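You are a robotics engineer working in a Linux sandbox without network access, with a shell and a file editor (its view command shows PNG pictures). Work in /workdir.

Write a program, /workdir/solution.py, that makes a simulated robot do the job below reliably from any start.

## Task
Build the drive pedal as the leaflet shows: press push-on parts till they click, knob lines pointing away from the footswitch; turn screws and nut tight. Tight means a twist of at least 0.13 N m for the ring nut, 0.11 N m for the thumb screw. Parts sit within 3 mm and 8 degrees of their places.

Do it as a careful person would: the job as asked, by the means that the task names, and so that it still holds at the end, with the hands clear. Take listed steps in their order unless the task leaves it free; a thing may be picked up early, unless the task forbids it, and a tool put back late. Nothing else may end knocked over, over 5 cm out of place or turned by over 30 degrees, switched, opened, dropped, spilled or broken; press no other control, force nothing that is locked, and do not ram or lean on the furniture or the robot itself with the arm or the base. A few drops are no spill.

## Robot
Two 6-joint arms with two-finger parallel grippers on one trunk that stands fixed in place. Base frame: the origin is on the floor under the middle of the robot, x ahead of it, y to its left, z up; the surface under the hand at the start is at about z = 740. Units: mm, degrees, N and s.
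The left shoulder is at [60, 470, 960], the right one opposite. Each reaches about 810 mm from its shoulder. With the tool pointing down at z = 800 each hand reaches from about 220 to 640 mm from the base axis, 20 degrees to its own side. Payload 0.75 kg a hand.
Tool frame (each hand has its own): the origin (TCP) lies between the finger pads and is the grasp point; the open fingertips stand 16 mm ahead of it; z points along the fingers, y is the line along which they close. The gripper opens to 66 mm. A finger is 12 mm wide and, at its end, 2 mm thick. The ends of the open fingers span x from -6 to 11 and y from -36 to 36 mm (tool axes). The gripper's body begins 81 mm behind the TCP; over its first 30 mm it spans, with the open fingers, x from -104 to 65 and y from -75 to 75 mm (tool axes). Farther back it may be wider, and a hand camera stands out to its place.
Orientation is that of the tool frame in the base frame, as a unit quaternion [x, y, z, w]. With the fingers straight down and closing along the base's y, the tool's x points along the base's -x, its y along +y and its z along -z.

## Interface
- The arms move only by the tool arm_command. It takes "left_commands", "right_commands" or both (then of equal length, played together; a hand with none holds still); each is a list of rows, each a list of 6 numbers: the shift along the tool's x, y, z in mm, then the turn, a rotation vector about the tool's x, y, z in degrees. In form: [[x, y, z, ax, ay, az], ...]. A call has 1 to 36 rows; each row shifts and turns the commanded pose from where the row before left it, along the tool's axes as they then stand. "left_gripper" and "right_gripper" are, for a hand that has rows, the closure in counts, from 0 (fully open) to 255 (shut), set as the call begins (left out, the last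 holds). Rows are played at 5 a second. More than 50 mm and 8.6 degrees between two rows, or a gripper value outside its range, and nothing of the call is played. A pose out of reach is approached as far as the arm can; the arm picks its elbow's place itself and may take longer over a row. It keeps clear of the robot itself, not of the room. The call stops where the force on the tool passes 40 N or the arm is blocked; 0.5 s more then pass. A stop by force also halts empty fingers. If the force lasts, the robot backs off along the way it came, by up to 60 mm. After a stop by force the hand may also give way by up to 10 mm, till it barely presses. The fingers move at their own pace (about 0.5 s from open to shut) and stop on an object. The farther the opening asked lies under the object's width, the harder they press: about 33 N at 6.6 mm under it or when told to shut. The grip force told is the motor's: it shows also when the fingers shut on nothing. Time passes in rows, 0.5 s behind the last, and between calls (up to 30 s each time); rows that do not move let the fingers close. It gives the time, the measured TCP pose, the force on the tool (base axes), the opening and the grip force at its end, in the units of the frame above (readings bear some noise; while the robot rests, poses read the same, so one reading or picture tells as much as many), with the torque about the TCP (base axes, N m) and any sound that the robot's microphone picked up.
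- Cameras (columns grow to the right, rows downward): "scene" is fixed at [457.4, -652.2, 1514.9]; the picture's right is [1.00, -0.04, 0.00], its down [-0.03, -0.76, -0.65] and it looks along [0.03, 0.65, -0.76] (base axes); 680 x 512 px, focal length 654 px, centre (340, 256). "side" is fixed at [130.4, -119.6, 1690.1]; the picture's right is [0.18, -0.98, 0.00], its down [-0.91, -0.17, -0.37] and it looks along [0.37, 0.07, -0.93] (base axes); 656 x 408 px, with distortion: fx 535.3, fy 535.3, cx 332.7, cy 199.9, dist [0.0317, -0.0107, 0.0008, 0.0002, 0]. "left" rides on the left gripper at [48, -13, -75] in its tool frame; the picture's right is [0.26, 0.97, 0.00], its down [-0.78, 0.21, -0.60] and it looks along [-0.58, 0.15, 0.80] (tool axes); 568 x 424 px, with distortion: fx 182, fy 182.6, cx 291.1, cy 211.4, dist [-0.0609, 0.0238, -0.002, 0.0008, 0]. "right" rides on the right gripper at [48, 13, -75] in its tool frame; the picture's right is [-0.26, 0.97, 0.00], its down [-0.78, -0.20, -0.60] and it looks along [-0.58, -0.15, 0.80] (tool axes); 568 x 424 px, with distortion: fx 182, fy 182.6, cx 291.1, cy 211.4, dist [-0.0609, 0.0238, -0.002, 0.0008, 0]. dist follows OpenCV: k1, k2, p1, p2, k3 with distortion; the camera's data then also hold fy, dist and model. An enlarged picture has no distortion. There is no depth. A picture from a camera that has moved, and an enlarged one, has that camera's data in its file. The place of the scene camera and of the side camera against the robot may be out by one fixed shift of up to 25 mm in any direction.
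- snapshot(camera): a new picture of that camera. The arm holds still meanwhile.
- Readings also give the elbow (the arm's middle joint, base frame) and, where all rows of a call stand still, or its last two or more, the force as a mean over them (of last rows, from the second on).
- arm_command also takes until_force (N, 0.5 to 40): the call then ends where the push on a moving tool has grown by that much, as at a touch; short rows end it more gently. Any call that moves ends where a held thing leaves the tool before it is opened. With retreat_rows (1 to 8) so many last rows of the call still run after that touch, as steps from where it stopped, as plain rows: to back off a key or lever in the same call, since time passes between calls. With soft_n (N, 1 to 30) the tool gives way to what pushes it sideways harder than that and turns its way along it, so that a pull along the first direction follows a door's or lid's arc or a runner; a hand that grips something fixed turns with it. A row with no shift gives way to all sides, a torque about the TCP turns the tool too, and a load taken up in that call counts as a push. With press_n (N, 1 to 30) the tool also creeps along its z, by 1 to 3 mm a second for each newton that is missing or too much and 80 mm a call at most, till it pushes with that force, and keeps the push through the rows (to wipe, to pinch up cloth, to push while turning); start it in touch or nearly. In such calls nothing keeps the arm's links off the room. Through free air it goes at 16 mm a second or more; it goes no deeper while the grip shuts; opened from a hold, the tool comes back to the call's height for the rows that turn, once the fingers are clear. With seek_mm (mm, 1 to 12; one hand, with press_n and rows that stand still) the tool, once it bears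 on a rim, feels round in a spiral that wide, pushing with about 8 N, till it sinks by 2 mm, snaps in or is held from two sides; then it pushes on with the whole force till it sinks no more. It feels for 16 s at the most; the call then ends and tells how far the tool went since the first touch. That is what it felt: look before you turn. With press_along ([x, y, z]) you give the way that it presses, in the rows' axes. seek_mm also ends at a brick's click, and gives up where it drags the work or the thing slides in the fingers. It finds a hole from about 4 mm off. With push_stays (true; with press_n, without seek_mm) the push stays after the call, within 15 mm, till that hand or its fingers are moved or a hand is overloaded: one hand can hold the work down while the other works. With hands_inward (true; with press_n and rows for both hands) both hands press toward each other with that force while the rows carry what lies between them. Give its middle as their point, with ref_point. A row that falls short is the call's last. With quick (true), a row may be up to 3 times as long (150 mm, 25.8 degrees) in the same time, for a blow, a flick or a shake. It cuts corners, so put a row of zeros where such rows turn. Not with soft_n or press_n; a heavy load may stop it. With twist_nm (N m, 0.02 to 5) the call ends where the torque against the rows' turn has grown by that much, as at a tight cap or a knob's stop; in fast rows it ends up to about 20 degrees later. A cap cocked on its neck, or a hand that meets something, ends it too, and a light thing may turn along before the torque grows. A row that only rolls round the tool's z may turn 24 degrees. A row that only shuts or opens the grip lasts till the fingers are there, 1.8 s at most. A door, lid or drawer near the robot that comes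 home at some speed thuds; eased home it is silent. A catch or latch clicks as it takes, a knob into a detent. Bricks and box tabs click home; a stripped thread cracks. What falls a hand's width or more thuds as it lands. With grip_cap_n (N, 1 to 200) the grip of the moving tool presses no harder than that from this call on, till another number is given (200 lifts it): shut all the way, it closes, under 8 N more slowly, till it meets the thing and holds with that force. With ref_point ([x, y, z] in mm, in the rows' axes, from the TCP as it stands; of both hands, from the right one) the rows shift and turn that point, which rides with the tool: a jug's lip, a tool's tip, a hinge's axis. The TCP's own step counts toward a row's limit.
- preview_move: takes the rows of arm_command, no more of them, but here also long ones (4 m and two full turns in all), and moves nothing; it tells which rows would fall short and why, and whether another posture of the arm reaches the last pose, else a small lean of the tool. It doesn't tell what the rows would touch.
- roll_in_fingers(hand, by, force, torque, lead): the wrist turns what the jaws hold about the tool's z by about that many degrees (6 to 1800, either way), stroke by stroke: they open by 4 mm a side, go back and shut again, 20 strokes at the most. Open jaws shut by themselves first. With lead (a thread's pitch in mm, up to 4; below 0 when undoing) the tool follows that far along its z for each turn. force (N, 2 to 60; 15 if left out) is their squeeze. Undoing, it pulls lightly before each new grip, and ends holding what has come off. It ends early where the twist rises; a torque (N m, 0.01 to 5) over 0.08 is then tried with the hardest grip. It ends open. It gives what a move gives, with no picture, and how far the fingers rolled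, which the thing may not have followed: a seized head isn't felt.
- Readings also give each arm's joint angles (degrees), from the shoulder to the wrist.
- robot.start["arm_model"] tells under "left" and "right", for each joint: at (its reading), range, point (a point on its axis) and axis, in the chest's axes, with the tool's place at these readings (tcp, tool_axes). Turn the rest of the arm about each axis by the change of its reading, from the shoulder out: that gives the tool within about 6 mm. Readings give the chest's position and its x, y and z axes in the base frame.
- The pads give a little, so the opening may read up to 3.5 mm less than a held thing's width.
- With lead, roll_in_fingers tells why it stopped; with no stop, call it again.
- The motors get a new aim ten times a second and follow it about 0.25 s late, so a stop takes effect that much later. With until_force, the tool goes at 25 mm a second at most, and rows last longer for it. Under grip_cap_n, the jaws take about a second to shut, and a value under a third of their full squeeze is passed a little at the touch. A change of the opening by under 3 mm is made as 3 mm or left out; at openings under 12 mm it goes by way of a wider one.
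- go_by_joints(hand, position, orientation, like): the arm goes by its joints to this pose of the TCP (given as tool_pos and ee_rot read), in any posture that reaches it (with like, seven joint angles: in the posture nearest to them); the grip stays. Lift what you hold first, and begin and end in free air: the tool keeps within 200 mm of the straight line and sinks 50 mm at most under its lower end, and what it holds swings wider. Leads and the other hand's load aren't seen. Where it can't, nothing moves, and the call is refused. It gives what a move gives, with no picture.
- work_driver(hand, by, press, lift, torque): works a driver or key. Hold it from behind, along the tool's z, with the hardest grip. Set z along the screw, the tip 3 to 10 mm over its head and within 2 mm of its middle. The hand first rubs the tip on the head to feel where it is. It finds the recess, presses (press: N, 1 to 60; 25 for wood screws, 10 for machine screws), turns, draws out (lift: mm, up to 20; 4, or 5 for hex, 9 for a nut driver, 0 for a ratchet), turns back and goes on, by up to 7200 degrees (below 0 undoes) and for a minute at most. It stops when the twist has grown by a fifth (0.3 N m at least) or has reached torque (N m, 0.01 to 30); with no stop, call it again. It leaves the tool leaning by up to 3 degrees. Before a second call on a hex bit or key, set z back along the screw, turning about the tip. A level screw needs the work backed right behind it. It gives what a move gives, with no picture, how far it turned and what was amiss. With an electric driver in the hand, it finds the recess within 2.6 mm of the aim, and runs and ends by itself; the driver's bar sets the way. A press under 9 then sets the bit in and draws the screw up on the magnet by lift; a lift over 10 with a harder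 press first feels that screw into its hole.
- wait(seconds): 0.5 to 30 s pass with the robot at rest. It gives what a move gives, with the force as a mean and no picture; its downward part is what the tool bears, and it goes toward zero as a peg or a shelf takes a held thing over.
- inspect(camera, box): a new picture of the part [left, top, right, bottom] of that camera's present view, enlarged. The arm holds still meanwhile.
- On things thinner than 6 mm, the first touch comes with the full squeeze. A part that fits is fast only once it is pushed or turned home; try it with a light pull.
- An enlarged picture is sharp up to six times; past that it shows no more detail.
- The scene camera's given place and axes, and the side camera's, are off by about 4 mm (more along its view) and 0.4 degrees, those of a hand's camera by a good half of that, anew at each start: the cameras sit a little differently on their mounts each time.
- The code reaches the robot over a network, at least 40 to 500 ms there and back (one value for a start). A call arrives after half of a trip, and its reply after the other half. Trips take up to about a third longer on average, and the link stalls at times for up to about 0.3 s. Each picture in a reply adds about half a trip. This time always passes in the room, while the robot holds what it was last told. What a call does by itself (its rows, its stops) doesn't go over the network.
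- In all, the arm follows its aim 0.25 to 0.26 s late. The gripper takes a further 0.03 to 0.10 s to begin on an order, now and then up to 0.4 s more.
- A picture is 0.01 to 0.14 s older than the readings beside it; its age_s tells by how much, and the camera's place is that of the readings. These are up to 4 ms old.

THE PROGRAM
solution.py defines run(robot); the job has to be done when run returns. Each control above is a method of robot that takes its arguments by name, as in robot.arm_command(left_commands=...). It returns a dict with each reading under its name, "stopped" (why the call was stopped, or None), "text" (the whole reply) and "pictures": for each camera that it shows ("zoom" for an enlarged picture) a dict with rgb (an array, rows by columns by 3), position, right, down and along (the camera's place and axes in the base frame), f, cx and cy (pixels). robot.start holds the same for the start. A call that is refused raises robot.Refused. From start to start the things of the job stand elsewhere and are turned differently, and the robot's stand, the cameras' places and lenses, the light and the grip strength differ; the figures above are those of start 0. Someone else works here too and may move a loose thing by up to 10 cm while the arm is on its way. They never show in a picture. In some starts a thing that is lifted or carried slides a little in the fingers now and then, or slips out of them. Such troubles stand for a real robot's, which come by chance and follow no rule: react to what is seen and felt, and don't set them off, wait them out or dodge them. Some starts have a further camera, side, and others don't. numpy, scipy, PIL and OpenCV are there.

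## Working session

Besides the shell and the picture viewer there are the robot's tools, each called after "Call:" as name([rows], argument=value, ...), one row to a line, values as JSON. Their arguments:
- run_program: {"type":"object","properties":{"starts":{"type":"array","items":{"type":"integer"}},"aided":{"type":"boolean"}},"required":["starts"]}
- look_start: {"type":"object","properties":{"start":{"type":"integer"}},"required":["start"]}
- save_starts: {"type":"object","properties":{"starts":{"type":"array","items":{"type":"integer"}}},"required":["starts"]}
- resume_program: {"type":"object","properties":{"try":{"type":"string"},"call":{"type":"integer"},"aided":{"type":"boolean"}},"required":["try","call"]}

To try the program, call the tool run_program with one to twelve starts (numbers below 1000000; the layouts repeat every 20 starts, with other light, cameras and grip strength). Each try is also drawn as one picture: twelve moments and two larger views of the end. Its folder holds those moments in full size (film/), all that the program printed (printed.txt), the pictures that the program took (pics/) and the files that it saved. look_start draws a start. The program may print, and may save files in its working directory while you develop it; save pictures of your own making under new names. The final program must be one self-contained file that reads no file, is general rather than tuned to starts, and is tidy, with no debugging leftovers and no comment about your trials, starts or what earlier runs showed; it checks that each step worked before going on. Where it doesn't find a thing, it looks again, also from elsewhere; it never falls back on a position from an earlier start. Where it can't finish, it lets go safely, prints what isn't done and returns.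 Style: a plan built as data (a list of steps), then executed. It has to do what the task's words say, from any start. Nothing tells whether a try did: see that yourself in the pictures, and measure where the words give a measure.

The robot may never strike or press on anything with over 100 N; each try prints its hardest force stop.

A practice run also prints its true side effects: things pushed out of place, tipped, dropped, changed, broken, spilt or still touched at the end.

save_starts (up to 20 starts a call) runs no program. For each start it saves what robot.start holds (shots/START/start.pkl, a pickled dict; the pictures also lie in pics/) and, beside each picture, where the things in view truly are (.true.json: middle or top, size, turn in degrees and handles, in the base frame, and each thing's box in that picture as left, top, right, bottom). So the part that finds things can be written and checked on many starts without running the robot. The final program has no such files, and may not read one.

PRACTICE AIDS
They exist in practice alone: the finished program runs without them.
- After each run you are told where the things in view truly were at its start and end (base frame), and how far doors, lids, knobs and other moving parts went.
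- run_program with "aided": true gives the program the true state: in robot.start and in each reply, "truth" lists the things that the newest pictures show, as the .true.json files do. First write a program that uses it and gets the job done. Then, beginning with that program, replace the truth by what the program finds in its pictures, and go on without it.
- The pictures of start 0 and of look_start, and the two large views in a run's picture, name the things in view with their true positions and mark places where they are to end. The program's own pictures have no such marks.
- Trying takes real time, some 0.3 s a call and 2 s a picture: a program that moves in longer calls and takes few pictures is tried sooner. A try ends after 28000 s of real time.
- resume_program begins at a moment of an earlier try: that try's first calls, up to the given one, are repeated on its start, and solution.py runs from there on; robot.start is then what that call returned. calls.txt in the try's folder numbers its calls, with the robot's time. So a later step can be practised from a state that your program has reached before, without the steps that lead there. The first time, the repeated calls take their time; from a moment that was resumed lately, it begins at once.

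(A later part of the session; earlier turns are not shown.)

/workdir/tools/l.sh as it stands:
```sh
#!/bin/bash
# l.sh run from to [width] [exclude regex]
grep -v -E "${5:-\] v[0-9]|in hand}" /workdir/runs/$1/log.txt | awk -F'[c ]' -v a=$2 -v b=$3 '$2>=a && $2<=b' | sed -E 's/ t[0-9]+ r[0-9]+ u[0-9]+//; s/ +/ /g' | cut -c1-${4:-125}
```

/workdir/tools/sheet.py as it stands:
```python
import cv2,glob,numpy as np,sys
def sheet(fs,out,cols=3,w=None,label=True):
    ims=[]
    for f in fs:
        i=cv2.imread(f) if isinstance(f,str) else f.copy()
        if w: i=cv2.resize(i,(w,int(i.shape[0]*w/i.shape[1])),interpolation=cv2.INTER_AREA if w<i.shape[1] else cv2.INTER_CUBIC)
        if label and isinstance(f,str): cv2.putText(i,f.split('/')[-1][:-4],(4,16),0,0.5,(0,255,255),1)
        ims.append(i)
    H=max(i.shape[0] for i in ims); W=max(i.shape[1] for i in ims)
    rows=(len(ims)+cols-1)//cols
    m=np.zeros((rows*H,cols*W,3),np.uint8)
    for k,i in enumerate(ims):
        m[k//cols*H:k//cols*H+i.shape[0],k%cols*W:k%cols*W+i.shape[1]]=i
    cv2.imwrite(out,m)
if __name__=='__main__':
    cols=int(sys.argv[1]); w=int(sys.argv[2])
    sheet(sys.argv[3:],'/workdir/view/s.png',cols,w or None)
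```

```bash
cd /workdir; awk '$1>=289 && $1<=298' runs/042_start65/trace.txt | cut -c1-150; echo; awk '$1>=398 && $1<=407' runs/042_start65/trace.txt | cut -c1-150; echo;  awk '$1>=533 && $1<=543' runs/042_start60/trace.txt | cut -c1-150; echo; awk '$1>=356 && $1<=365' runs/042_start63/trace.txt | cut -c1-150; grep -E "\] v[0-9]" runs/042_start65/log.txt | awk -F'[c ]' '$2>=397 && $2<=406' | cut -c1-110; grep -E "\] v[0-9]" runs/042_start60/log.txt | awk -F'[c ]' '$2>=532 && $2<=542' | cut -c1-110;  grep -E "\] v[0-9]" runs/042_start63/log.txt | awk -F'[c ]' '$2>=660 && $2<=681' | cut -c1-110; tools/l.sh 042_start63 660 682 150
```

```text
289 r p [364.9   8.  847.8] aim-q [ -2.65   7.29  -4.48   6.    -4.47 -72.13] gap 56.9 F [ -7 -13   0] tw -0.02 q [ 64.7  45.5  59.  -17.9  68.3 -43.9
290 r p [376.3  17.6 775.1] aim-q [ 0.04 -1.57 -0.95 -0.    0.43 -0.12] gap 56.9 F [3 6 0] tw -0.03 q [  62.    54.3   55.5  -11.9   63.4 -115.9]
292 r p [376.1  18.1 776.2] aim-q [-0.05 -1.62 -0.43  0.09 -0.12 -0.21] gap 56.9 F [-2 -5 -1] tw -0.05 q [  62.1   54.3   55.3  -12.1   63.6 -115.6]
293 r p [377.4  17.8 753.4] aim-q [ 0.13 -2.02  0.04 -0.08 -0.33  0.2 ] gap 56.9 F [2 5 0] tw 0.00 q [  61.9   56.7   55.1  -12.1   61.6 -115.6]
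294 r p [376.9  19.6 755.1] aim-q [-0.   -1.76 -0.28  0.04  0.14  0.02] gap 56.9 F [ 5  9 -1] tw -0.01 q [  61.9   56.7   54.8  -11.7   61.7 -115.6]
295 r p [375.6  17.1 752.4] aim-q [ 0.01 -1.76 -0.78  0.01  0.19  0.01] gap 56.9 F [ 2  6 -2] tw -0.03 q [  61.9   56.7   55.4  -11.7   61.6 -115.6]
296 r p [376.9  18.9 756.8] aim-q [ 0.01 -1.78  0.1   0.05 -0.56  0.14] gap 56.9 F [-2 -5  1] tw -0.00 q [  61.9   56.7   54.5  -11.7   62.3 -115.7]
297 r p [377.5  19.6 756.9] aim-q [ 0.02 -1.83  0.23  0.07 -0.46  0.02] gap 56.9 F [4 7 0] tw 0.02 q [  61.9   56.7   54.5  -11.7   62.2 -115.7]
298 r p [377.5  19.5 756.8] aim-q [ 0.02 -1.8   0.16  0.07 -0.39  0.02] gap 56.9 F [4 6 0] tw -0.03 q [  61.9   56.7   54.5  -11.7   62.1 -115.7]

398 r p [ 470.6 -331.7  841.4] aim-q [  4.36   8.7   -4.74 -19.01  -5.32  72.48] gap 15.8 F [-8 -3  1] tw 0.02 q [11.9 23.6 99.6 17.1 54.4 42.4]
399 r p [ 494.4 -351.6  774.4] aim-q [ 0.04 -1.41 -0.24  0.   -0.04  0.23] gap 15.8 F [ 4  1 -1] tw 0.01 q [ 16.2  33.7  95.1  -1.9  49.1 114.7]
401 r p [ 494.6 -351.6  774. ] aim-q [ 0.03 -1.32 -0.47  0.07  0.24 -0.02] gap 15.8 F [ 1  0 -2] tw 0.01 q [ 16.2  33.7  95.2  -2.   48.9 114.8]
402 r p [ 489.7 -351.6  761.6] aim-q [-0.1   0.1  -0.85  0.01 -1.58 -0.09] gap 15.5 F [-21  -5  18] tw -0.08 q [ 16.4  35.   95.8  -1.9  47.8 114.9]
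403 r p [ 490.2 -351.5  761.6] aim-q [-0.1  -0.1  -0.34 -0.   -2.21  0.03] gap 16.2 F [-15  -4  20] tw -0.08 q [ 16.4  35.   95.8  -2.1  47.7 114.8]
404 r p [ 490.3 -351.4  761.7] aim-q [-0.12  0.08 -0.52 -0.02 -2.    0.12] gap 15.8 F [-9 -2 20] tw -0.07 q [ 16.5  34.9  96.   -2.3  47.4 115.1]
405 r p [ 491.3 -351.5  761.7] aim-q [-0.13  0.17 -0.58  0.14 -1.73  0.01] gap 17.3 F [-14  -4  23] tw -0.09 q [ 16.6  34.8  96.2  -2.7  46.9 115.5]
406 r p [ 491.3 -351.4  761.8] aim-q [-0.14  0.26 -0.69  0.16 -1.57 -0.12] gap 16.9 F [-16  -7  22] tw -0.11 q [ 16.7  34.6  96.5  -3.   46.4 115.9]
407 r p [ 491.3 -351.3  761.9] aim-q [-0.15  0.27 -0.69  0.16 -1.57 -0.12] gap 16.6 F [-16  -5  20] tw -0.10 q [ 16.7  34.6  96.5  -3.   46.4 115.9]

533 r p [ 508.1 -336.9  797.3] aim-q [-0.1   0.81  0.31 -0.68 -2.63  0.78] gap 19.8 F [2 2 3] tw 0.01 q [ 23.2  28.  102.7 -22.3  37.7   4.7]
534 r p [ 505.6 -336.7  778.1] aim-q [-0.07 -1.42 -0.26 -0.16 -0.32  0.08] gap 19.8 F [-5 -3 -1] tw 0.02 q [ 23.1  30.3 103.3 -22.8  35.4   5.4]
536 r p [ 506.1 -337.6  776.7] aim-q [ 0.03 -1.39 -0.5   0.04  0.08  0.25] gap 19.8 F [1 1 0] tw 0.01 q [ 23.   30.5 103.1 -22.9  35.5   5. ]
537 r p [ 506.3 -337.2  777.8] aim-q [ 0.02 -1.4  -0.19 -0.27 -0.45  0.05] gap 19.8 F [ 1  1 -1] tw 0.00 q [ 23.   30.5 102.7 -22.4  36.    5. ]
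538 r p [ 508.  -336.6  759.5] aim-q [-0.08 -1.09 -0.14  0.08 -0.44 -0.18] gap 19.8 F [0 1 4] tw -0.03 q [ 23.2  33.  102.9 -24.6  33.2   7.4]
539 r p [ 508.  -336.6  759.5] aim-q [-0.04 -1.   -0.23  0.09 -0.27 -0.  ] gap 19.8 F [0 1 4] tw -0.06 q [ 23.2  33.  102.9 -24.7  33.2   7.4]
540 r p [ 508.1 -336.6  759.5] aim-q [-0.08 -0.96 -0.26  0.3  -0.24 -0.5 ] gap 19.8 F [-4 -1  5] tw 0.06 q [ 23.2  33.  102.9 -25.   33.2   7.9]
541 r p [ 508.1 -336.5  759.4] aim-q [-0.01 -0.9  -0.2  -0.07 -0.28 -0.04] gap 19.8 F [-6 -2  5] tw 0.05 q [ 23.2  33.  102.9 -24.9  33.2   8. ]
542 r p [ 508.1 -336.5  759.5] aim-q [ 0.07 -0.83 -0.2  -0.42 -0.23  0.74] gap 20.3 F [-2 -1  5] tw -0.00 q [ 23.1  33.  102.8 -24.5  33.2   6.9]
543 r p [ 508.3 -336.5  759.7] aim-q [ 0.04 -0.82 -0.19 -0.2  -0.24  0.23] gap 19.8 F [2 0 2] tw 0.09 q [ 23.2  33.  102.8 -24.7  33.2   7.4]

356 r p [ 465.1 -154.9  773.8] aim-q [ 0.01 -1.68 -0.28  0.21 -0.01  0.07] gap 14.5 F [-6 -3  1] tw -0.02 q [22.2 59.2 55.6 38.5 87.5 52.7]
358 r p [ 466.3 -154.   772.1] aim-q [-0.05 -0.43 -0.46  0.19 -0.08  0.03] gap 14.5 F [-12  -5   4] tw 0.02 q [22.2 59.5 55.3 38.5 87.3 52.3]
359 r p [ 466.6 -153.9  772.1] aim-q [-0.05 -0.34 -0.27  0.02 -0.36  0.01] gap 14.5 F [-10  -4   6] tw 0.01 q [22.2 59.6 55.2 38.5 87.3 52.3]
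360 r p [ 466.7 -154.   772.2] aim-q [-0.03 -1.72 -0.22  0.29 -0.02  0.07] gap 14.5 F [-2 -1 -1] tw 0.04 q [22.2 59.6 55.1 38.5 87.4 52.3]
361 r p [ 466.6 -154.1  772.8] aim-q [-0.02 -1.8  -0.39  0.23  0.2   0.16] gap 14.5 F [-3  0 -2] tw 0.04 q [22.2 59.5 55.2 38.5 87.4 52.3]
362 r p [ 465.3 -156.1  773. ] aim-q [-0.05 -1.59 -0.46  0.39  0.25 -0.15] gap 14.5 F [ 5  2 -2] tw 0.03 q [22.2 59.1 55.9 38.2 87.3 52.8]
364 r p [ 466.3 -155.5  771.2] aim-q [-0.02 -0.35 -0.6   0.16 -0.02  0.12] gap 14.5 F [-9 -3  4] tw -0.02 q [22.1 59.4 55.7 38.3 87.1 52.3]
365 r p [ 467.1 -154.9  771.1] aim-q [-0.06 -0.37 -0.2   0.02 -0.3   0.15] gap 14.5 F [-10  -5   6] tw 0.03 q [22.2 59.5 55.4 38.3 87.1 52.3]
[c397 t945 r1355 u137] v133 r mat:0.61/0.6 transistor:0.69/1.8 chi 9
[c400 t966 r1378 u145] v134 r mat:0.80/0.5 transistor:0.55/1.7 chi 2
[c532 t1158 r2160 u138] v140 r mat:0.78/1.2 screw:0.63/1.7 chi 17
[c535 t1182 r2193 u152] v141 r mat:0.86/1.1 screw:0.64/1.1 chi 10
[c670 t1488 r2649 u162] v165 r mat:0.82/0.9 chi 3
[c667] at grip [ 0.54 -0.57 0.81 -0.56 0.2 -0.07]
[c676] at grip [ 1.37 -0.42 3.36 0.32 -0.75 -0.4 ]
[c681] TROUBLE the fingers met something
```

```bash
cd /workdir; python3 tools/sheet.py 2 560 runs/042_start65/v0133.jpg runs/042_start65/v0134.jpg runs/042_start65/v0135.jpg runs/042_start60/v0141.jpg; tools/l.sh 042_start65 408 425 150 "in hand" | head -12; awk '$1>=671 && $1<=678 && $2=="r"' runs/042_start63/trace.txt | cut -c1-150
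```

```text
[c408] TROUBLE the fingers met something
[c414] v135 r mat:0.70/0.8 transistor:0.71/1.3 chi 2
[c416] v136 r mat:0.64/1.1 transistor:0.66/0.7 chi 4
[c416] direct transistor inf
[c416] by stopover 5.06
[c416] take transistor right cost 5.06 z [1. 0. 0.] [-0. -0.01 -1. ] [2. 0. 6.] [ 495.61 -348.55 754.1 ]
[c419] v137 r mat:0.79/0.4 transistor:0.54/1.9 chi 1
[c424] at grip [ 0.07 0.27 0.26 0.19 0.45 -0.2 ]
[c425] gap 7.60 9
671 r p [ 485.2 -399.1  775.6] aim-q [-0.05 -1.4  -0.26 -0.22 -0.02  0.24] gap 29.2 F [6 1 0] tw -0.02 q [  7.5  30.7 100.5   3.5  49.7  91.8]
672 r p [ 487.  -399.7  759.6] aim-q [-0.03 -0.69 -0.33  0.02 -0.1  -0.13] gap 29.2 F [-3  0  3] tw -0.03 q [  7.5  32.6 100.8   3.2  46.8  92.2]
673 r p [ 487.2 -399.6  759.3] aim-q [-0.04 -0.75 -0.2   0.06 -0.23  0.09] gap 29.8 F [-2 -1  6] tw -0.02 q [  7.5  32.6 100.9   3.3  46.6  92.1]
674 r p [ 487.2 -399.6  759.1] aim-q [-0.05 -0.74 -0.14  0.11 -0.33 -0.04] gap 29.8 F [2 0 7] tw -0.01 q [  7.4  32.7 100.9   3.3  46.6  92.1]
675 r p [ 487.3 -399.6  758.8] aim-q [-0.04 -0.72 -0.14  0.12 -0.29 -0.01] gap 29.8 F [-1  0  7] tw -0.01 q [  7.4  32.7 100.9   3.4  46.5  92.1]
676 r p [ 487.3 -399.7  758.2] aim-q [ 0.03 -0.7  -0.2  -0.03 -0.16 -0.05] gap 29.4 F [1 0 5] tw 0.01 q [  7.3  32.7 101.    3.6  46.3  92.1]
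677 r p [ 487.2 -399.6  758.2] aim-q [ 0.02 -0.7  -0.22 -0.01 -0.16 -0.05] gap 29.4 F [0 1 3] tw 0.05 q [  7.3  32.7 101.    3.6  46.3  92.1]
678 r p [ 487.9 -399.7  781.1] aim-q [-0.07 -0.99 -0.42  0.03  0.35 -0.09] gap 29.4 F [ 2  2 -1] tw 0.01 q [  7.4  29.7 101.    3.5  48.9  92.2]
```

View /workdir/view/s.png

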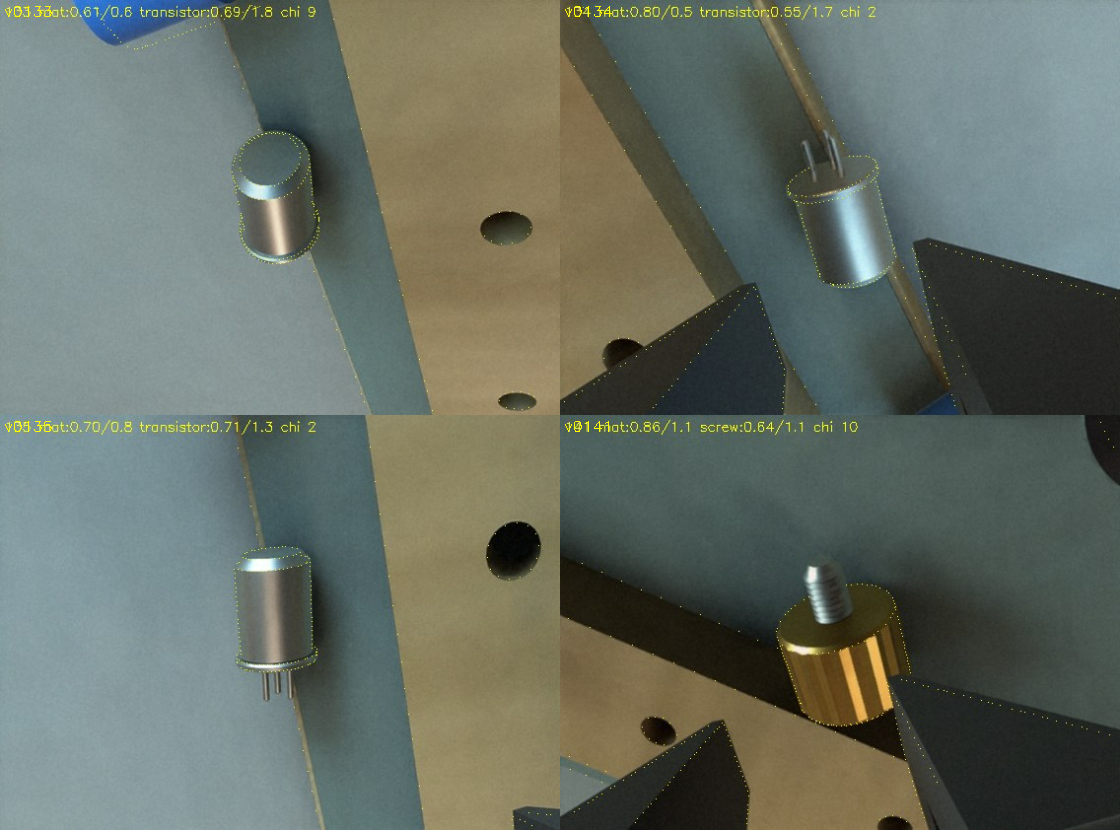

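```bash
cd /workdir; for s in 60 63 66 69; do echo "== $s"; grep -E "stroke|seen|STEP 1[3567]|TROUBLE|truth \[|sits (screw|nut)" runs/042_start$s/log.txt | sed -E 's/^\[[^]]*\] //' | awk '/^STEP/{printf "\n%s %s: ",$1,$2;next} /^strokes/{printf "\n  %s\n  ",$0;next} /^stroke /{printf "%d ",$4*100;next} /seen/{gsub(/[][]/," ");printf "(h%s) ",$3;next} /^TROUBLE/{printf "\n  %s ",$0;next} /^sits/{printf "<%s %s>",$4,$6;next}'; echo; done
```

```text
== 60

STEP 13: <5.41 False>
  strokes right [ 0.34  0.01 -0.94] -156.00 -204.00
  -2 (h4.07) -6 -1 4 0 (h3.7) 2 2 -1 -1 (h3.31) 8 3 4 2 (h2.9) 8 7 -6 3 (h2.52) 1 
  TROUBLE the fingers have lost the screw <3.35 False>
  strokes right [ 0.34  0.   -0.94] -156.00 -204.00
  7 (h3.1) 2 4 10 11 (h2.65) 4 -4 6 0 (h2.23) 0 -1 2 2 (h1.82) 0 -4 3 7 (h1.42) 4 10 16 (h1.18) 21 (h1.19) 18 (h0.91) 26 <0.95 True>
STEP 15: 
  TROUBLE the fingers met something <5.56 False>
  strokes right [ 0.34 -0.   -0.94] -339.00 -381.00
  0 (h4.99) 7 1 1 7 (h4.5) 13 (h4.39) 1 -3 16 (h4.14) 11 15 (h4.) 4 3 (h3.9) 4 17 (h3.73) 2 3 (h3.53) 0 1 12 (h3.25) 1 (h3.17) 4 9 5 6 (h2.75) 2 5 2 5 (h2.31) 10 6 5 10 (h1.89) 5 3 9 6 (h1.49) 13 (h1.44) 7 6 12 (h1.18) 28 (h1.14) 18 (h1.05) 25 <1.24 True>
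STEP 16: 
STEP 17: <6.25 False>
  strokes right [ 0. -0. -1.] -174.00 -270.00
  3 (h6.22) 9 4 1 3 (h4.45) 7 9 3 10 
== 63

STEP 13: 
  TROUBLE the screw does not go in <5.26 False>
  strokes right [ 0.34  0.03 -0.94] -159.00 -204.00
  7 (h5.46) 1 -6 5 1 (h5.18) 4 1 12 (h4.98) -1 (h4.74) 4 7 3 0 (h4.2) 11 -2 0 13 (h3.79) 3 10 -3 -3 (h3.28) 8 -4 1 -1 (h2.71) -1 -3 0 4 (h2.16) 2 -5 1 -1 (h1.72) 1 4 1 3 (h1.27) 2 16 (h1.11) 14 (h0.99) 14 (h0.96) 10 8 16 (h0.64) 20 (h0.55) 18 (h0.5) 18 <1.24 True>
  TROUBLE the fingers met something 
STEP 15: <5.22 False>
  strokes right [ 0.34 -0.   -0.94] -339.00 -381.00
  9 (h4.89) 7 12 (h4.71) 3 10 (h4.52) 11 8 7 8 (h4.07) 10 9 10 2 (h3.66) 10 8 2 7 (h3.25) 9 19 (h3.05) 2 6 (h2.86) 13 (h2.79) 9 14 (h2.58) 10 (h2.5) 6 16 (h2.3) 9 
== 66

  TROUBLE the cap is not where it was 
STEP 13: <5.09 False>
  strokes right [ 0.34  0.   -0.94] -156.00 -204.00
  7 (h4.81) -1 5 0 6 (h4.41) 7 -1 7 6 (h4.) 6 12 (h3.82) 7 5 (h3.61) 0 4 4 6 (h3.14) 3 13 (h2.97) 0 4 (h2.79) 14 (h2.71) 8 11 (h2.48) 2 (h2.38) 5 8 4 
  TROUBLE the fingers have lost the screw <1.68 False>
  strokes right [ 0.34  0.01 -0.94] -156.00 -204.00
  2 (h1.61) 14 (h1.39) 0 2 2 (h1.) 6 1 3 10 (h0.5) 21 (h0.44) 21 (h0.35) 17 <0.83 True>
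STEP 15: 
  TROUBLE the screw is not where it was <4.68 False>
  strokes right [ 0.34 -0.01 -0.94] -339.00 -381.00
  10 (h4.61) 4 3 0 0 (h4.25) 1 2 0 2 (h3.85) 0 -2 -2 -3 (h3.45) 1 -2 -3 1 (h3.06) -3 0 -9 -2 (h2.68) 0 4 1 -2 (h2.29) 1 0 -3 4 (h1.91) 2 0 -4 2 (h1.53) 1 0 -1 0 (h1.08) 0 0 3 -1 (h0.74) 1 4 
== 69

STEP 13: <5.08 False>
  strokes right [ 0.34  0.01 -0.94] -156.00 -204.00
  -4 (h5.02) 1 5 5 3 (h4.46) 8 11 (h4.24) 9 4 (h4.03) -3 7 5 2 (h3.61) 5 10 4 -3 (h3.23) 8 4 5 8 (h2.77) 12 (h2.68) 1 1 6 (h2.37) 9 -1 -3 5 (h1.88) -1 2 2 -3 (h1.26) -4 -1 -3 8 (h0.74) 19 (h0.66) 13 (h0.57) 12 (h0.49) 5 (h0.41) 2 9 28 (h0.11) 16 (h0.09) 21 <0.61 True>
STEP 15: 
  TROUBLE the screw has slipped <4.33 False>
  strokes right [ 0.34 -0.   -0.94] -339.00 -381.00
  5 (h4.32) 1 7 4 2 (h4.07) 2 4 1 4 (h3.77) 7 12 (h3.6) 1 -3 (h3.4) 7 3 5 5 (h3.03) 4 -2 12 (h2.78) 0 (h2.76) 5 0 1 5 (h2.38) 7 2 4 3 (h2.01) 7 0 -1 6 (h1.62) 2 0 1 -1 (h1.16) 7 4 5 3 (h0.83) 24 (h0.78) 20 (h0.74) 18 (h0.69) 15 <0.35 True>
STEP 16: 
STEP 17: <5.83 False>
  strokes right [ 0. -0. -1.] -345.00 -441.00
  2 
```

```bash
cd /workdir; for s in 60 69; do echo "== $s"; awk '/STEP 15/{f=1} f' runs/042_start$s/log.txt | grep -E "stroke |seen|truth \[|STEP" | sed -E "s/^\[[^]]*\] //; s/stroke ([0-9]+) twist ([-0-9.]+).*/s\1:\2/; s/ *seen.*'yaw': ([-0-9.]+).*foot_top_z': \[([0-9.]+).*/(\1 z\2)/" | cut -c1-110 | tr '\n' ' '; echo; done; grep -h "truth \[" runs/042_start6[147]/log.txt runs/042_start70/log.txt | cut -c1-150 | grep -E "799|810"
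```

```text
== 60
STEP 15 fit the screw at (-90, 0) on the plate s0:0.00 (-176.0 z755.0) s1:0.07 s2:0.01 s3:0.01 s4:0.07 (16.0 z755.0) s5:0.13 (-26.0 z755.0) s6:0.01 s7:-0.03 s8:0.16 (-152.0 z755.0) s9:0.11 s10:0.15 (125.0 z754.0) s11:0.04 s12:0.03 (42.0 z754.0) s13:0.04 s14:0.17 (-42.0 z754.0) s15:0.02 s16:0.03 (-126.0 z754.0) s17:-0.00 s18:0.01 s19:0.12 (110.0 z753.0) s20:0.01 (67.0 z753.0) s21:0.04 s22:0.09 s23:0.05 s24:0.06 (-99.0 z753.0) s25:0.02 s26:0.05 s27:0.02 s28:0.05 (93.0 z753.0) s29:0.10 s30:0.06 s31:0.05 s32:0.10 (-72.0 z752.0) s33:0.05 s34:0.03 s35:0.09 s36:0.06 (119.0 z752.0) s37:0.13 (78.0 z752.0) s38:0.07 s39:0.06 s40:0.12 (-48.0 z752.0) s41:0.28 (-90.0 z751.0) s42:0.18 (-96.0 z751.0) s43:0.25 truth [{'centre': [356.0, -179.0, 761.0], 'yaw': -102.0, 'tilt': 0, 'foot_top_z': [751.0, 771.0]}] est [ 355.2 STEP 16 fit the washer at (-49, 0) on the board truth [{'centre': [412.0, -179.0, 791.0], 'yaw': -46.0, 'tilt': 0, 'foot_top_z': [790.0, 793.0]}] est [ 410.67 STEP 17 fit the nut at (-49, 0) on the board s0:0.03 (-27.0 z798.0) s1:0.09 s2:0.04 s3:0.01 s4:0.03 (-51.0 z797.0) s5:0.07 s6:0.09 s7:0.03 s8:0.10 
== 69
STEP 15 fit the screw at (-90, 0) on the plate s0:0.05 (95.0 z755.0) s1:0.01 s2:0.07 s3:0.04 s4:0.02 (-74.0 z755.0) s5:0.02 s6:0.04 s7:0.01 s8:0.04 (116.0 z755.0) s9:0.07 s10:0.12 (31.0 z754.0) s11:0.01 s12:-0.03 (-52.0 z754.0) s13:0.07 s14:0.03 s15:0.05 s16:0.05 (139.0 z754.0) s17:0.04 s18:-0.02 s19:0.12 (12.0 z753.0) s20:-0.00 (-31.0 z753.0) s21:0.05 s22:-0.00 s23:0.01 s24:0.05 (162.0 z753.0) s25:0.07 s26:0.02 s27:0.04 s28:0.03 (-7.0 z753.0) s29:0.07 s30:-0.00 s31:-0.01 s32:0.06 (-177.0 z752.0) s33:0.02 s34:0.00 s35:0.01 s36:-0.01 (14.0 z752.0) s37:0.07 s38:0.04 s39:0.05 s40:0.03 (-156.0 z752.0) s41:0.24 (178.0 z751.0) s42:0.20 (174.0 z751.0) s43:0.18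 (173.0 z751.0) s44:0.15 truth [{'centre': [357.0, -171.0, 761.0], 'yaw': 173.0, 'tilt': 0, 'foot_top_z': [751.0, 771.0]}] est [ 360.68 STEP 16 fit the washer at (-49, 0) on the board truth [{'centre': [413.0, -173.0, 791.0], 'yaw': 179.0, 'tilt': 0, 'foot_top_z': [790.0, 793.0]}] est [ 416.42 STEP 17 fit the nut at (-49, 0) on the board s0:0.02 
[c514 t1201 r1746 u230] truth [{'centre': [418.0, -167.0, 810.0], 'yaw': -69.0, 'tilt': 0, 'foot_top_z': [804.0, 815.0]}] est [ 414.55 -168.04  810.95
[c556 t1275 r1880 u234] truth [{'centre': [492.0, -167.0, 799.0], 'yaw': -88.0, 'tilt': 0, 'foot_top_z': [791.0, 808.0]}] est [ 488.94 -167.74  799.09
[c590 t1337 r1999 u237] truth [{'centre': [513.0, -182.0, 799.0], 'yaw': -89.0, 'tilt': 0, 'foot_top_z': [791.0, 808.0]}] est [ 510.11 -182.2   798.72
[c632 t1414 r2116 u240] truth [{'centre': [513.0, -153.0, 799.0], 'yaw': -89.0, 'tilt': 0, 'foot_top_z': [791.0, 808.0]}] est [ 509.74 -153.35  799.15
[c362 t805 r1467 u120] truth [{'centre': [413.0, -168.0, 810.0], 'yaw': 129.0, 'tilt': 0, 'foot_top_z': [804.0, 815.0]}] est [ 414.22 -168.59  810.15]
[c401 t877 r1594 u123] truth [{'centre': [488.0, -169.0, 799.0], 'yaw': -94.0, 'tilt': 0, 'foot_top_z': [791.0, 808.0]}] est [ 489.31 -169.45  799.23]
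[c434 t944 r1683 u126] truth [{'centre': [508.0, -184.0, 799.0], 'yaw': -94.0, 'tilt': 0, 'foot_top_z': [791.0, 808.0]}] est [ 509.02 -184.52  799.18]
[c478 t1025 r1794 u130] truth [{'centre': [509.0, -155.0, 799.0], 'yaw': -93.0, 'tilt': 0, 'foot_top_z': [791.0, 808.0]}] est [ 510.14 -155.6   799.3 
[c368 t901 r1475 u117] truth [{'centre': [415.0, -172.0, 810.0], 'yaw': -57.0, 'tilt': 0, 'foot_top_z': [804.0, 815.0]}] est [ 414.47 -171.78  809.75]
[c400 t966 r1590 u120] truth [{'centre': [490.0, -172.0, 799.0], 'yaw': -89.0, 'tilt': 0, 'foot_top_z': [791.0, 808.0]}] est [ 488.73 -171.75  799.14]
[c425 t1023 r1656 u123] truth [{'centre': [511.0, -187.0, 799.0], 'yaw': -89.0, 'tilt': 0, 'foot_top_z': [791.0, 808.0]}] est [ 509.82 -186.32  799.17
[c473 t1115 r1783 u126] truth [{'centre': [511.0, -158.0, 799.0], 'yaw': -88.0, 'tilt': 0, 'foot_top_z': [791.0, 808.0]}] est [ 509.47 -157.87  798.75
[c345 t874 r1458 u115] truth [{'centre': [417.0, -183.0, 810.0], 'yaw': 153.0, 'tilt': 0, 'foot_top_z': [804.0, 815.0]}] est [ 413.86 -182.29  810.25]
[c389 t965 r1621 u118] truth [{'centre': [492.0, -184.0, 799.0], 'yaw': -91.0, 'tilt': 0, 'foot_top_z': [791.0, 808.0]}] est [ 487.97 -183.4   798.93]
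[c430 t1049 r1725 u122] truth [{'centre': [512.0, -199.0, 799.0], 'yaw': -90.0, 'tilt': 0, 'foot_top_z': [791.0, 808.0]}] est [ 508.41 -199.26  798.94
[c470 t1134 r1883 u125] truth [{'centre': [512.0, -170.0, 799.0], 'yaw': -92.0, 'tilt': 0, 'foot_top_z': [791.0, 808.0]}] est [ 508.2  -170.14  798.84
```

```bash
cd /workdir; X="\] v[0-9]|in hand|back |stroke |seen"; n=$(grep "STEP 18" runs/042_start64/log.txt | sed -E 's/\[c([0-9]+).*/\1/'); tools/l.sh 042_start64 $n 600 120 "$X" | grep -v -E "push [0-9] |truth|SAVED|direct" | cut -c1-100 | head -70
```

```text
[c302] mat [-1.39 6.07 0. -0.02 0.01 -0.32]
[c302] STEP 18 fit the cap at (-49, 0) on the board
[c309] take cap right cost 0.00 z [ 0. 0. -1.] [ 0. 0.01 -1. ] [0. 0. 1.7] [ 347.31 -392.56 755.95]
[c315] at grip [ 0.37 0.01 -0.05 -0.09 -0.52 -0.33]
[c316] gap 21.00 22
[c326] lined up [ 0.49 -0.58 0.35 -0.45 -0.12 -0.13]
[c328] lined up [ 0.12 0.43 -0.1 -0.11 -0.08 -0.14]
[c329] enter 6.80 5.14 [-0.43 -0.01 5.14 -0.06 0.14 -0.04] F [0 1 2] model [-4 -3 10]
[c330] enter 6.80 2.63 [-0.64 -0.29 2.63 0.07 0.01 -0.05] F [1 2 3] model [-9 -8 10]
[c331] sink 3 1.90 [-0.03 -0.07 1.9 0. -0.02 0.01] F [ 0 -2 8] model [-5 -4 14]
[c334] push 10 [ 0.11 0.15 1.73 0.19 -0.27 -0.04] F [-1 -1 13] model [-7 -6 17]
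[c335] push 13 [-0.03 0.08 1.73 0.22 -0.25 -0.06] F [ 4 4 18] model [-7 -6 19]
[c336] push 16 [ 0.11 -0.05 1.62 0.22 -0.29 -0.09] F [ 4 4 21] model [-8 -7 23]
[c337] push 19 [-0.12 -0.29 1.53 0.23 -0.17 -0.16] F [ 2 1 22] model [-10 -8 27]
[c338] push 22 [-0. -0.6 1.22 0.27 -0.22 -0.19] F [ 6 5 23] model [-14 -12 32]
[c339] push 25 [-0.08 -0.81 0.03 0.33 -0.28 -0.23] F [ 6 5 23] model [-18 -16 35]
[c340] push 28 [-3.35 -1.15 -7.45 -0.13 0.51 0.01] F [ 1 3 21] model [-12 -11 32]
[c341] down (3.6951240511459806, -6.88276364916544, 0.3547943581199479)
[c349] sits cap 0.42 0.89 1.34 False
[c355] push 10 [ 0.18 0.35 1.74 0.31 -0.38 0.05] F [ 4 3 16] model [-10 -9 17]
[c356] push 13 [ 0.08 0.31 1.74 0.41 -0.36 -0.04] F [ 3 4 16] model [-11 -9 18]
[c357] push 16 [-0.36 -0.17 1.73 0.3 -0.21 -0.05] F [-1 1 15] model [-11 -10 23]
[c358] ! arm_command None snap
[c358] new keys {'heard': 'snap'}
[c358] push 19 [-0.12 0.01 0.65 0.41 -0.36 -0.04] F [ 0 0 20] model [-15 -13 26]
[c362] sits cap 0.36 0.29 0.46 True
[c362] STEP 19 fit the knob at (26, 0) on the board
[c364] line 215.64
[c366] line -1.19
[c366] take knob right cost 0.00 z [-0. 0. -1.] [-0.01 0. -1. ] [-0. 0. 7.] [ 417.96 -387.52 757.2 ]
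[c369] line 362.92
[c371] at grip [-0.43 -0.34 -0.7 -0.06 0.14 -0.18]
[c372] gap 16.80 18
[c374] line 365.36
[c377] line -0.12
[c383] line 0.26
[c383] lined up [-0.72 -0.4 -0.24 0.22 -0.08 0.19]
[c386] line -0.02
[c386] lined up [ 0.03 -0.24 -0.5 0.15 -0.21 0.12]
[c387] enter 11.80 10.49 [-0.22 -0.32 10.49 0. 0.06 -0.03] F [-4 -1 3] model [-11 -8 10]
[c388] enter 11.80 8.22 [-0.12 0.01 8.22 0.22 -0.06 -0.12] F [3 2 3] model [-16 -11 10]
[c389] sink 3 3.52 [-0.21 0.09 3.52 0.05 -0.09 0.07] F [3 3 3] model [-12 -8 11]
[c390] sink 3 -0.10 [-0.46 0.33 -0.1 0.07 -0.08 0.08] F [2 2 6] model [-13 -9 11]
[c393] push 10 [-0.3 0.17 -0.17 0.19 -0.23 0.13] F [-2 0 9] model [-15 -11 16]
[c394] push 13 [-0.38 0.28 -0.28 0.2 -0.24 0.14] F [ 4 4 13] model [-13 -10 17]
[c395] push 16 [-0.41 0.17 -0.38 0.25 -0.34 0.17] F [ 3 4 15] model [-20 -15 21]
[c396] push 19 [-0.43 0.05 -0.47 0.26 -0.34 0.23] F [ 7 5 21] model [-24 -17 26]
[c397] ! arm_command None snap
[c397] push 22 [-0.15 0.12 -1.47 0.38 -0.34 0.35] F [ 7 5 22] model [-26 -19 29]
[c398] down (0.3336684539935946, -0.4795943432071681, 0.9716207616551233)
[c401] line 358.66
[c401] sits knob 0.36 -0.88 1.09 True
[c401] STEP 20 fit the knob at (47, -14.5) on the board
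[c403] line 227.57
[c405] line 358.69
[c405] take knob right cost 0.00 z [-0. 0. -1.] [-0. 0. -1.] [-0. 0. 7.] [ 351.2 -328.37 756.68]
[c408] line 362.36
[c410] at grip [-0.25 -0.06 0.46 0.07 -0.05 -0.06]
[c411] gap 16.80 18
[c413] line 364.97
[c415] line 0.08
[c420] line -0.06
[c420] lined up [-0.16 0.4 0.24 0.07 -0.35 -0.27]
[c421] enter 11.80 9.94 [-0.52 -0.92 9.94 -0.15 0.05 0.07] F [-2 -2 3] model [-15 -10 8]
[c422] enter 11.80 6.85 [-1.11 -0.61 6.85 -0.01 0.04 0.02] F [3 2 4] model [-21 -14 9]
[c423] sink 3 2.03 [-0.29 -0.36 2.03 0.06 -0.1 0.05] F [-2 -1 3] model [-17 -11 10]
[c424] sink 3 0.13 [-0.29 -0.48 0.13 0.02 -0.06 0.06] F [2 0 6] model [-15 -10 11]
[c427] push 10 [-0.13 -0.35 -0.26 0.19 -0.28 0.13] F [ 9 6 13] model [-20 -13 15]
[c428] push 13 [-0.15 -0.36 -0.25 0.2 -0.29 0.13] F [ 5 2 14] model [-18 -12 17]
[c429] push 16 [-0.18 -0.46 -0.36 0.14 -0.35 0.17] F [ 6 3 15] model [-22 -14 20]
```

```bash
cd /workdir; tools/l.sh 042_start69 690 730 130 "xxx" | grep -v line | tail -22; echo; tools/l.sh 042_start66 630 652 130 "xxx"; echo; tools/l.sh 042_start66 158 175 130 "xxx"; echo; tools/l.sh 042_start68 580 600 130 "xxx"; echo; tools/l.sh 042_start61 40 90 110 "xxx" | tail -32
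```

```text
[c694] enter 7.90 5.25 [-0.03 -0.05 5.25 0.11 -0.11 -0.19] F [-6 -5 4] model [-6 -4 11]
[c695] enter 7.90 1.79 [-0.08 1.16 1.79 0.37 0.26 0.15] F [-5 -2 4] model [-7 -5 13]
[c696] sink 3 1.01 [ 0.27 -0.3 1.01 0.07 0.02 -0.04] F [-7 -2 12] model [-10 -7 19]
[c697] set down [-0.27 1.07 1.08 0.65 0.18 -0.25]
[c702] v179 r mat:0.96/0.9 screw:0.64/1.1 chi 3
[c704] v180 r mat:0.91/0.7 screw:0.62/0.9 chi 17
[c704] direct screw 0.75
[c704] take screw right cost 0.75 z [ 0.17 0. -0.98] [-0.13 -0.08 -0.99] [0.57 0. 3.75] [ 467.05 -367.69 765.68]
[c706] v181 r mat:0.87/0.5 screw:0.53/1.1 chi 4
[c710] at grip [ 0.6 0.4 0.62 0.2 0.26 -0.18]
[c711] gap 14.30 16
[c713] v182 r mat:0.69/0.4 screw:0.54/0.4 chi 4
[c713] in hand [ 0.16 -0.14 -0.23 0.26 0.22 0.04]
[c716] v183 r shell:0.90/1.3 chi 6
[c716] v184 r shell:0.90/0.1 chi 0
[c716] TROUBLE the screw has slipped
[c727] v185 r mat:0.82/0.4 chi 0
[c727] v186 r mat:0.84/0.5 screw:0.75/0.0 chi 0
[c729] v187 r mat:0.59/0.6 screw:0.51/1.3 chi 12
[c729] direct screw inf
[c729] by stopover 5.59
[c729] take screw right cost 5.59 z [ 0.87 0. -0.5 ] [-0.47 -0.14 -0.87] [2.86 0. 5.35] [ 471.96 -364.16 770.99]

[c630] enter 7.90 5.04 [-0.62 0.02 5.04 0.15 0.12 0.08] F [-5 1 4] model [-13 0 14]
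[c631] enter 7.90 1.92 [ 0.75 0.29 1.92 -0.18 -0.31 0.08] F [-1 1 4] model [-13 2 14]
[c632] sink 3 0.71 [ 0.15 -0.28 0.71 -0.08 0.19 -0.02] F [-9 0 12] model [-13 -1 22]
[c633] sink 3 0.59 [ 0.29 -0.28 0.59 -0.14 0.2 0.04] F [-9 -2 14] model [-11 -1 22]
[c634] set down [ 0.95 -0.01 0.94 -0.24 -0.08 0.42]
[c638] v172 r mat:0.86/0.3 screw:0.66/0.8 chi 3
[c640] v173 r mat:0.71/0.9 screw:0.63/0.6 chi 14
[c640] direct screw 0.75
[c640] take screw right cost 0.75 z [ 0.17 0. -0.98] [ 0. 0.17 -0.99] [0.57 0. 3.75] [ 461.23 -342.05 766.21]
[c642] v174 r mat:0.83/0.5 chi 3
[c642] TROUBLE the screw is not where it was
[c647] v175 r mat:0.89/0.7 screw:0.68/0.6 chi 1
[c649] v176 r mat:0.64/0.4 screw:0.68/0.4 chi 8
[c649] direct screw 0.76
[c649] take screw right cost 0.76 z [ 0.17 0. -0.98] [-0.11 0.12 -0.99] [0.57 0. 3.75] [ 462.16 -341.8 766.45]
[c652] v177 r mat:0.86/0.6 screw:0.50/0.4 chi 4

[c159] v80 r cap:0.51/0.7 chi 5
[c161] v81 r cap:0.81/0.6 chi 6
[c163] v82 r mat:0.60/0.1 cap:0.50/0.3 chi 4
[c163] take cap right cost 5.94 z [0.77 0. 0.64] [-0.22 0. -0.98] [2.53 0. 7.12] [ 402.6 -152.79 750.28]
[c166] v83 r mat:0.79/0.0 chi 0
[c166] TROUBLE the cap is not where it was
[c173] v84 r mat:0.82/1.1 transistor:0.57/1.5 chi 2
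[c175] v85 r mat:0.66/1.0 transistor:0.54/1.0 chi 8

[c580] ! arm_command None snap
[c580] push 4 [-0.36 -0.45 0.21 -0.16 -0.31 0.32] F [-8 -7 16] model [-13 -6 22]
[c581] down (0.3531549416897905, 0.3239759458167555, 0.41472242305106954)
[c584] v171 r shell:0.78/2.3 board:0.59/0.6 yellow capacitor:0.66/0.9 chi 7
[c584] sits yellow capacitor 0.48 0.25 0.81 True
[c584] truth [{'centre': [374.0, -187.0, 775.0], 'yaw': 92.0, 'tilt': 0, 'foot_top_z': [765.0, 785.0]}] est [ 370.24 -187.44 774.9
[c584] SAVED p8 call 584
[c584] STEP 9 fit the blue capacitor at (-26, 18) on the board
[c586] v172 r blue capacitor:0.71/0.9 chi 0
[c589] v173 r blue capacitor:0.75/2.1 chi 2
[c589] direct blue capacitor inf
[c589] by stopover inf
[c589] TROUBLE the blue capacitor cannot be gripped where it lies
[c594] v174 r blue capacitor:0.73/0.6 chi 0
[c596] v175 r blue capacitor:0.75/1.4 chi 1
[c596] direct blue capacitor inf
[c596] by stopover 10.73
[c596] take blue capacitor right cost 10.73 z [ 0. 1. -0.] [ 0.71 -0.03 -0.71] [-3. 1.5 5.2] [ 659.33 -138.88 743.83]
[c598] v176 r blue capacitor:0.79/0.4 chi 7

[c41] v16 l mat:0.59/0.3 shell:0.87/0.2 board:0.77/1.1 chi 2
[c43] v17 l mat:0.73/0.6 plate:0.63/0.9 shell:0.85/0.4 chi 5
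[c45] v18 l mat:0.83/0.4 plate:0.78/0.5 shell:0.80/0.6 board:0.68/0.3 chi 7
[c47] v19 l mat:0.74/0.7 plate:0.65/0.4 shell:0.82/0.1 board:0.58/1.1 chi 33
[c50] v20 l mat:0.61/1.2 shell:0.76/0.6 board:0.54/0.9 chi 12
[c52] v21 l mat:0.63/0.8 shell:0.86/0.2 board:0.64/0.9 chi 11
[c54] v22 l mat:0.71/0.4 board:0.63/0.2 chi 2
[c56] v23 l mat:0.46/0.2 chi 0
[c58] v24 l mat:0.47/0.3 chi 0
[c60] v25 l mat:0.57/0.3 shell:0.82/0.6 chi 1
[c62] v26 l mat:0.67/0.9 chi 1
[c64] v27 l 
[c66] v28 l mat:0.77/0.7 plate:0.62/0.9 shell:0.80/0.7 chi 9
[c68] v29 l mat:0.66/0.7 plate:0.69/0.6 shell:0.74/0.5 chi 12
[c70] v30 l mat:0.72/0.4 plate:0.75/0.6 shell:0.82/0.6 board:0.59/0.4 chi 10
[c70] TROUBLE the battery is not to be seen
[c83] v31 r mat mat:0.72/1.4 plate:0.57/1.1 chi 3
[c85] v32 r mat:0.62/0.8 plate:0.59/0.5 shell:0.72/0.4 board:0.52/1.8 chi 9
[c87] v33 r mat:0.69/2.5 plate:0.56/2.6 shell:0.68/2.9 chi 21
[c90] v34 l mat:0.71/1.2 plate:0.66/1.3 shell:0.77/1.4 board:0.64/2.3 chi 8
```

```bash
cd /workdir; python3 tools/sheet.py 3 440 runs/042_start69/v0182.jpg runs/042_start69/v0183.jpg runs/042_start69/v0186.jpg runs/042_start66/v0174.jpg runs/042_start66/v0083.jpg runs/042_start68/v0173.jpg runs/042_start61/v0016.jpg runs/042_start61/v0022.jpg runs/042_start61/v0023.jpg
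```

```text
(no output)
```

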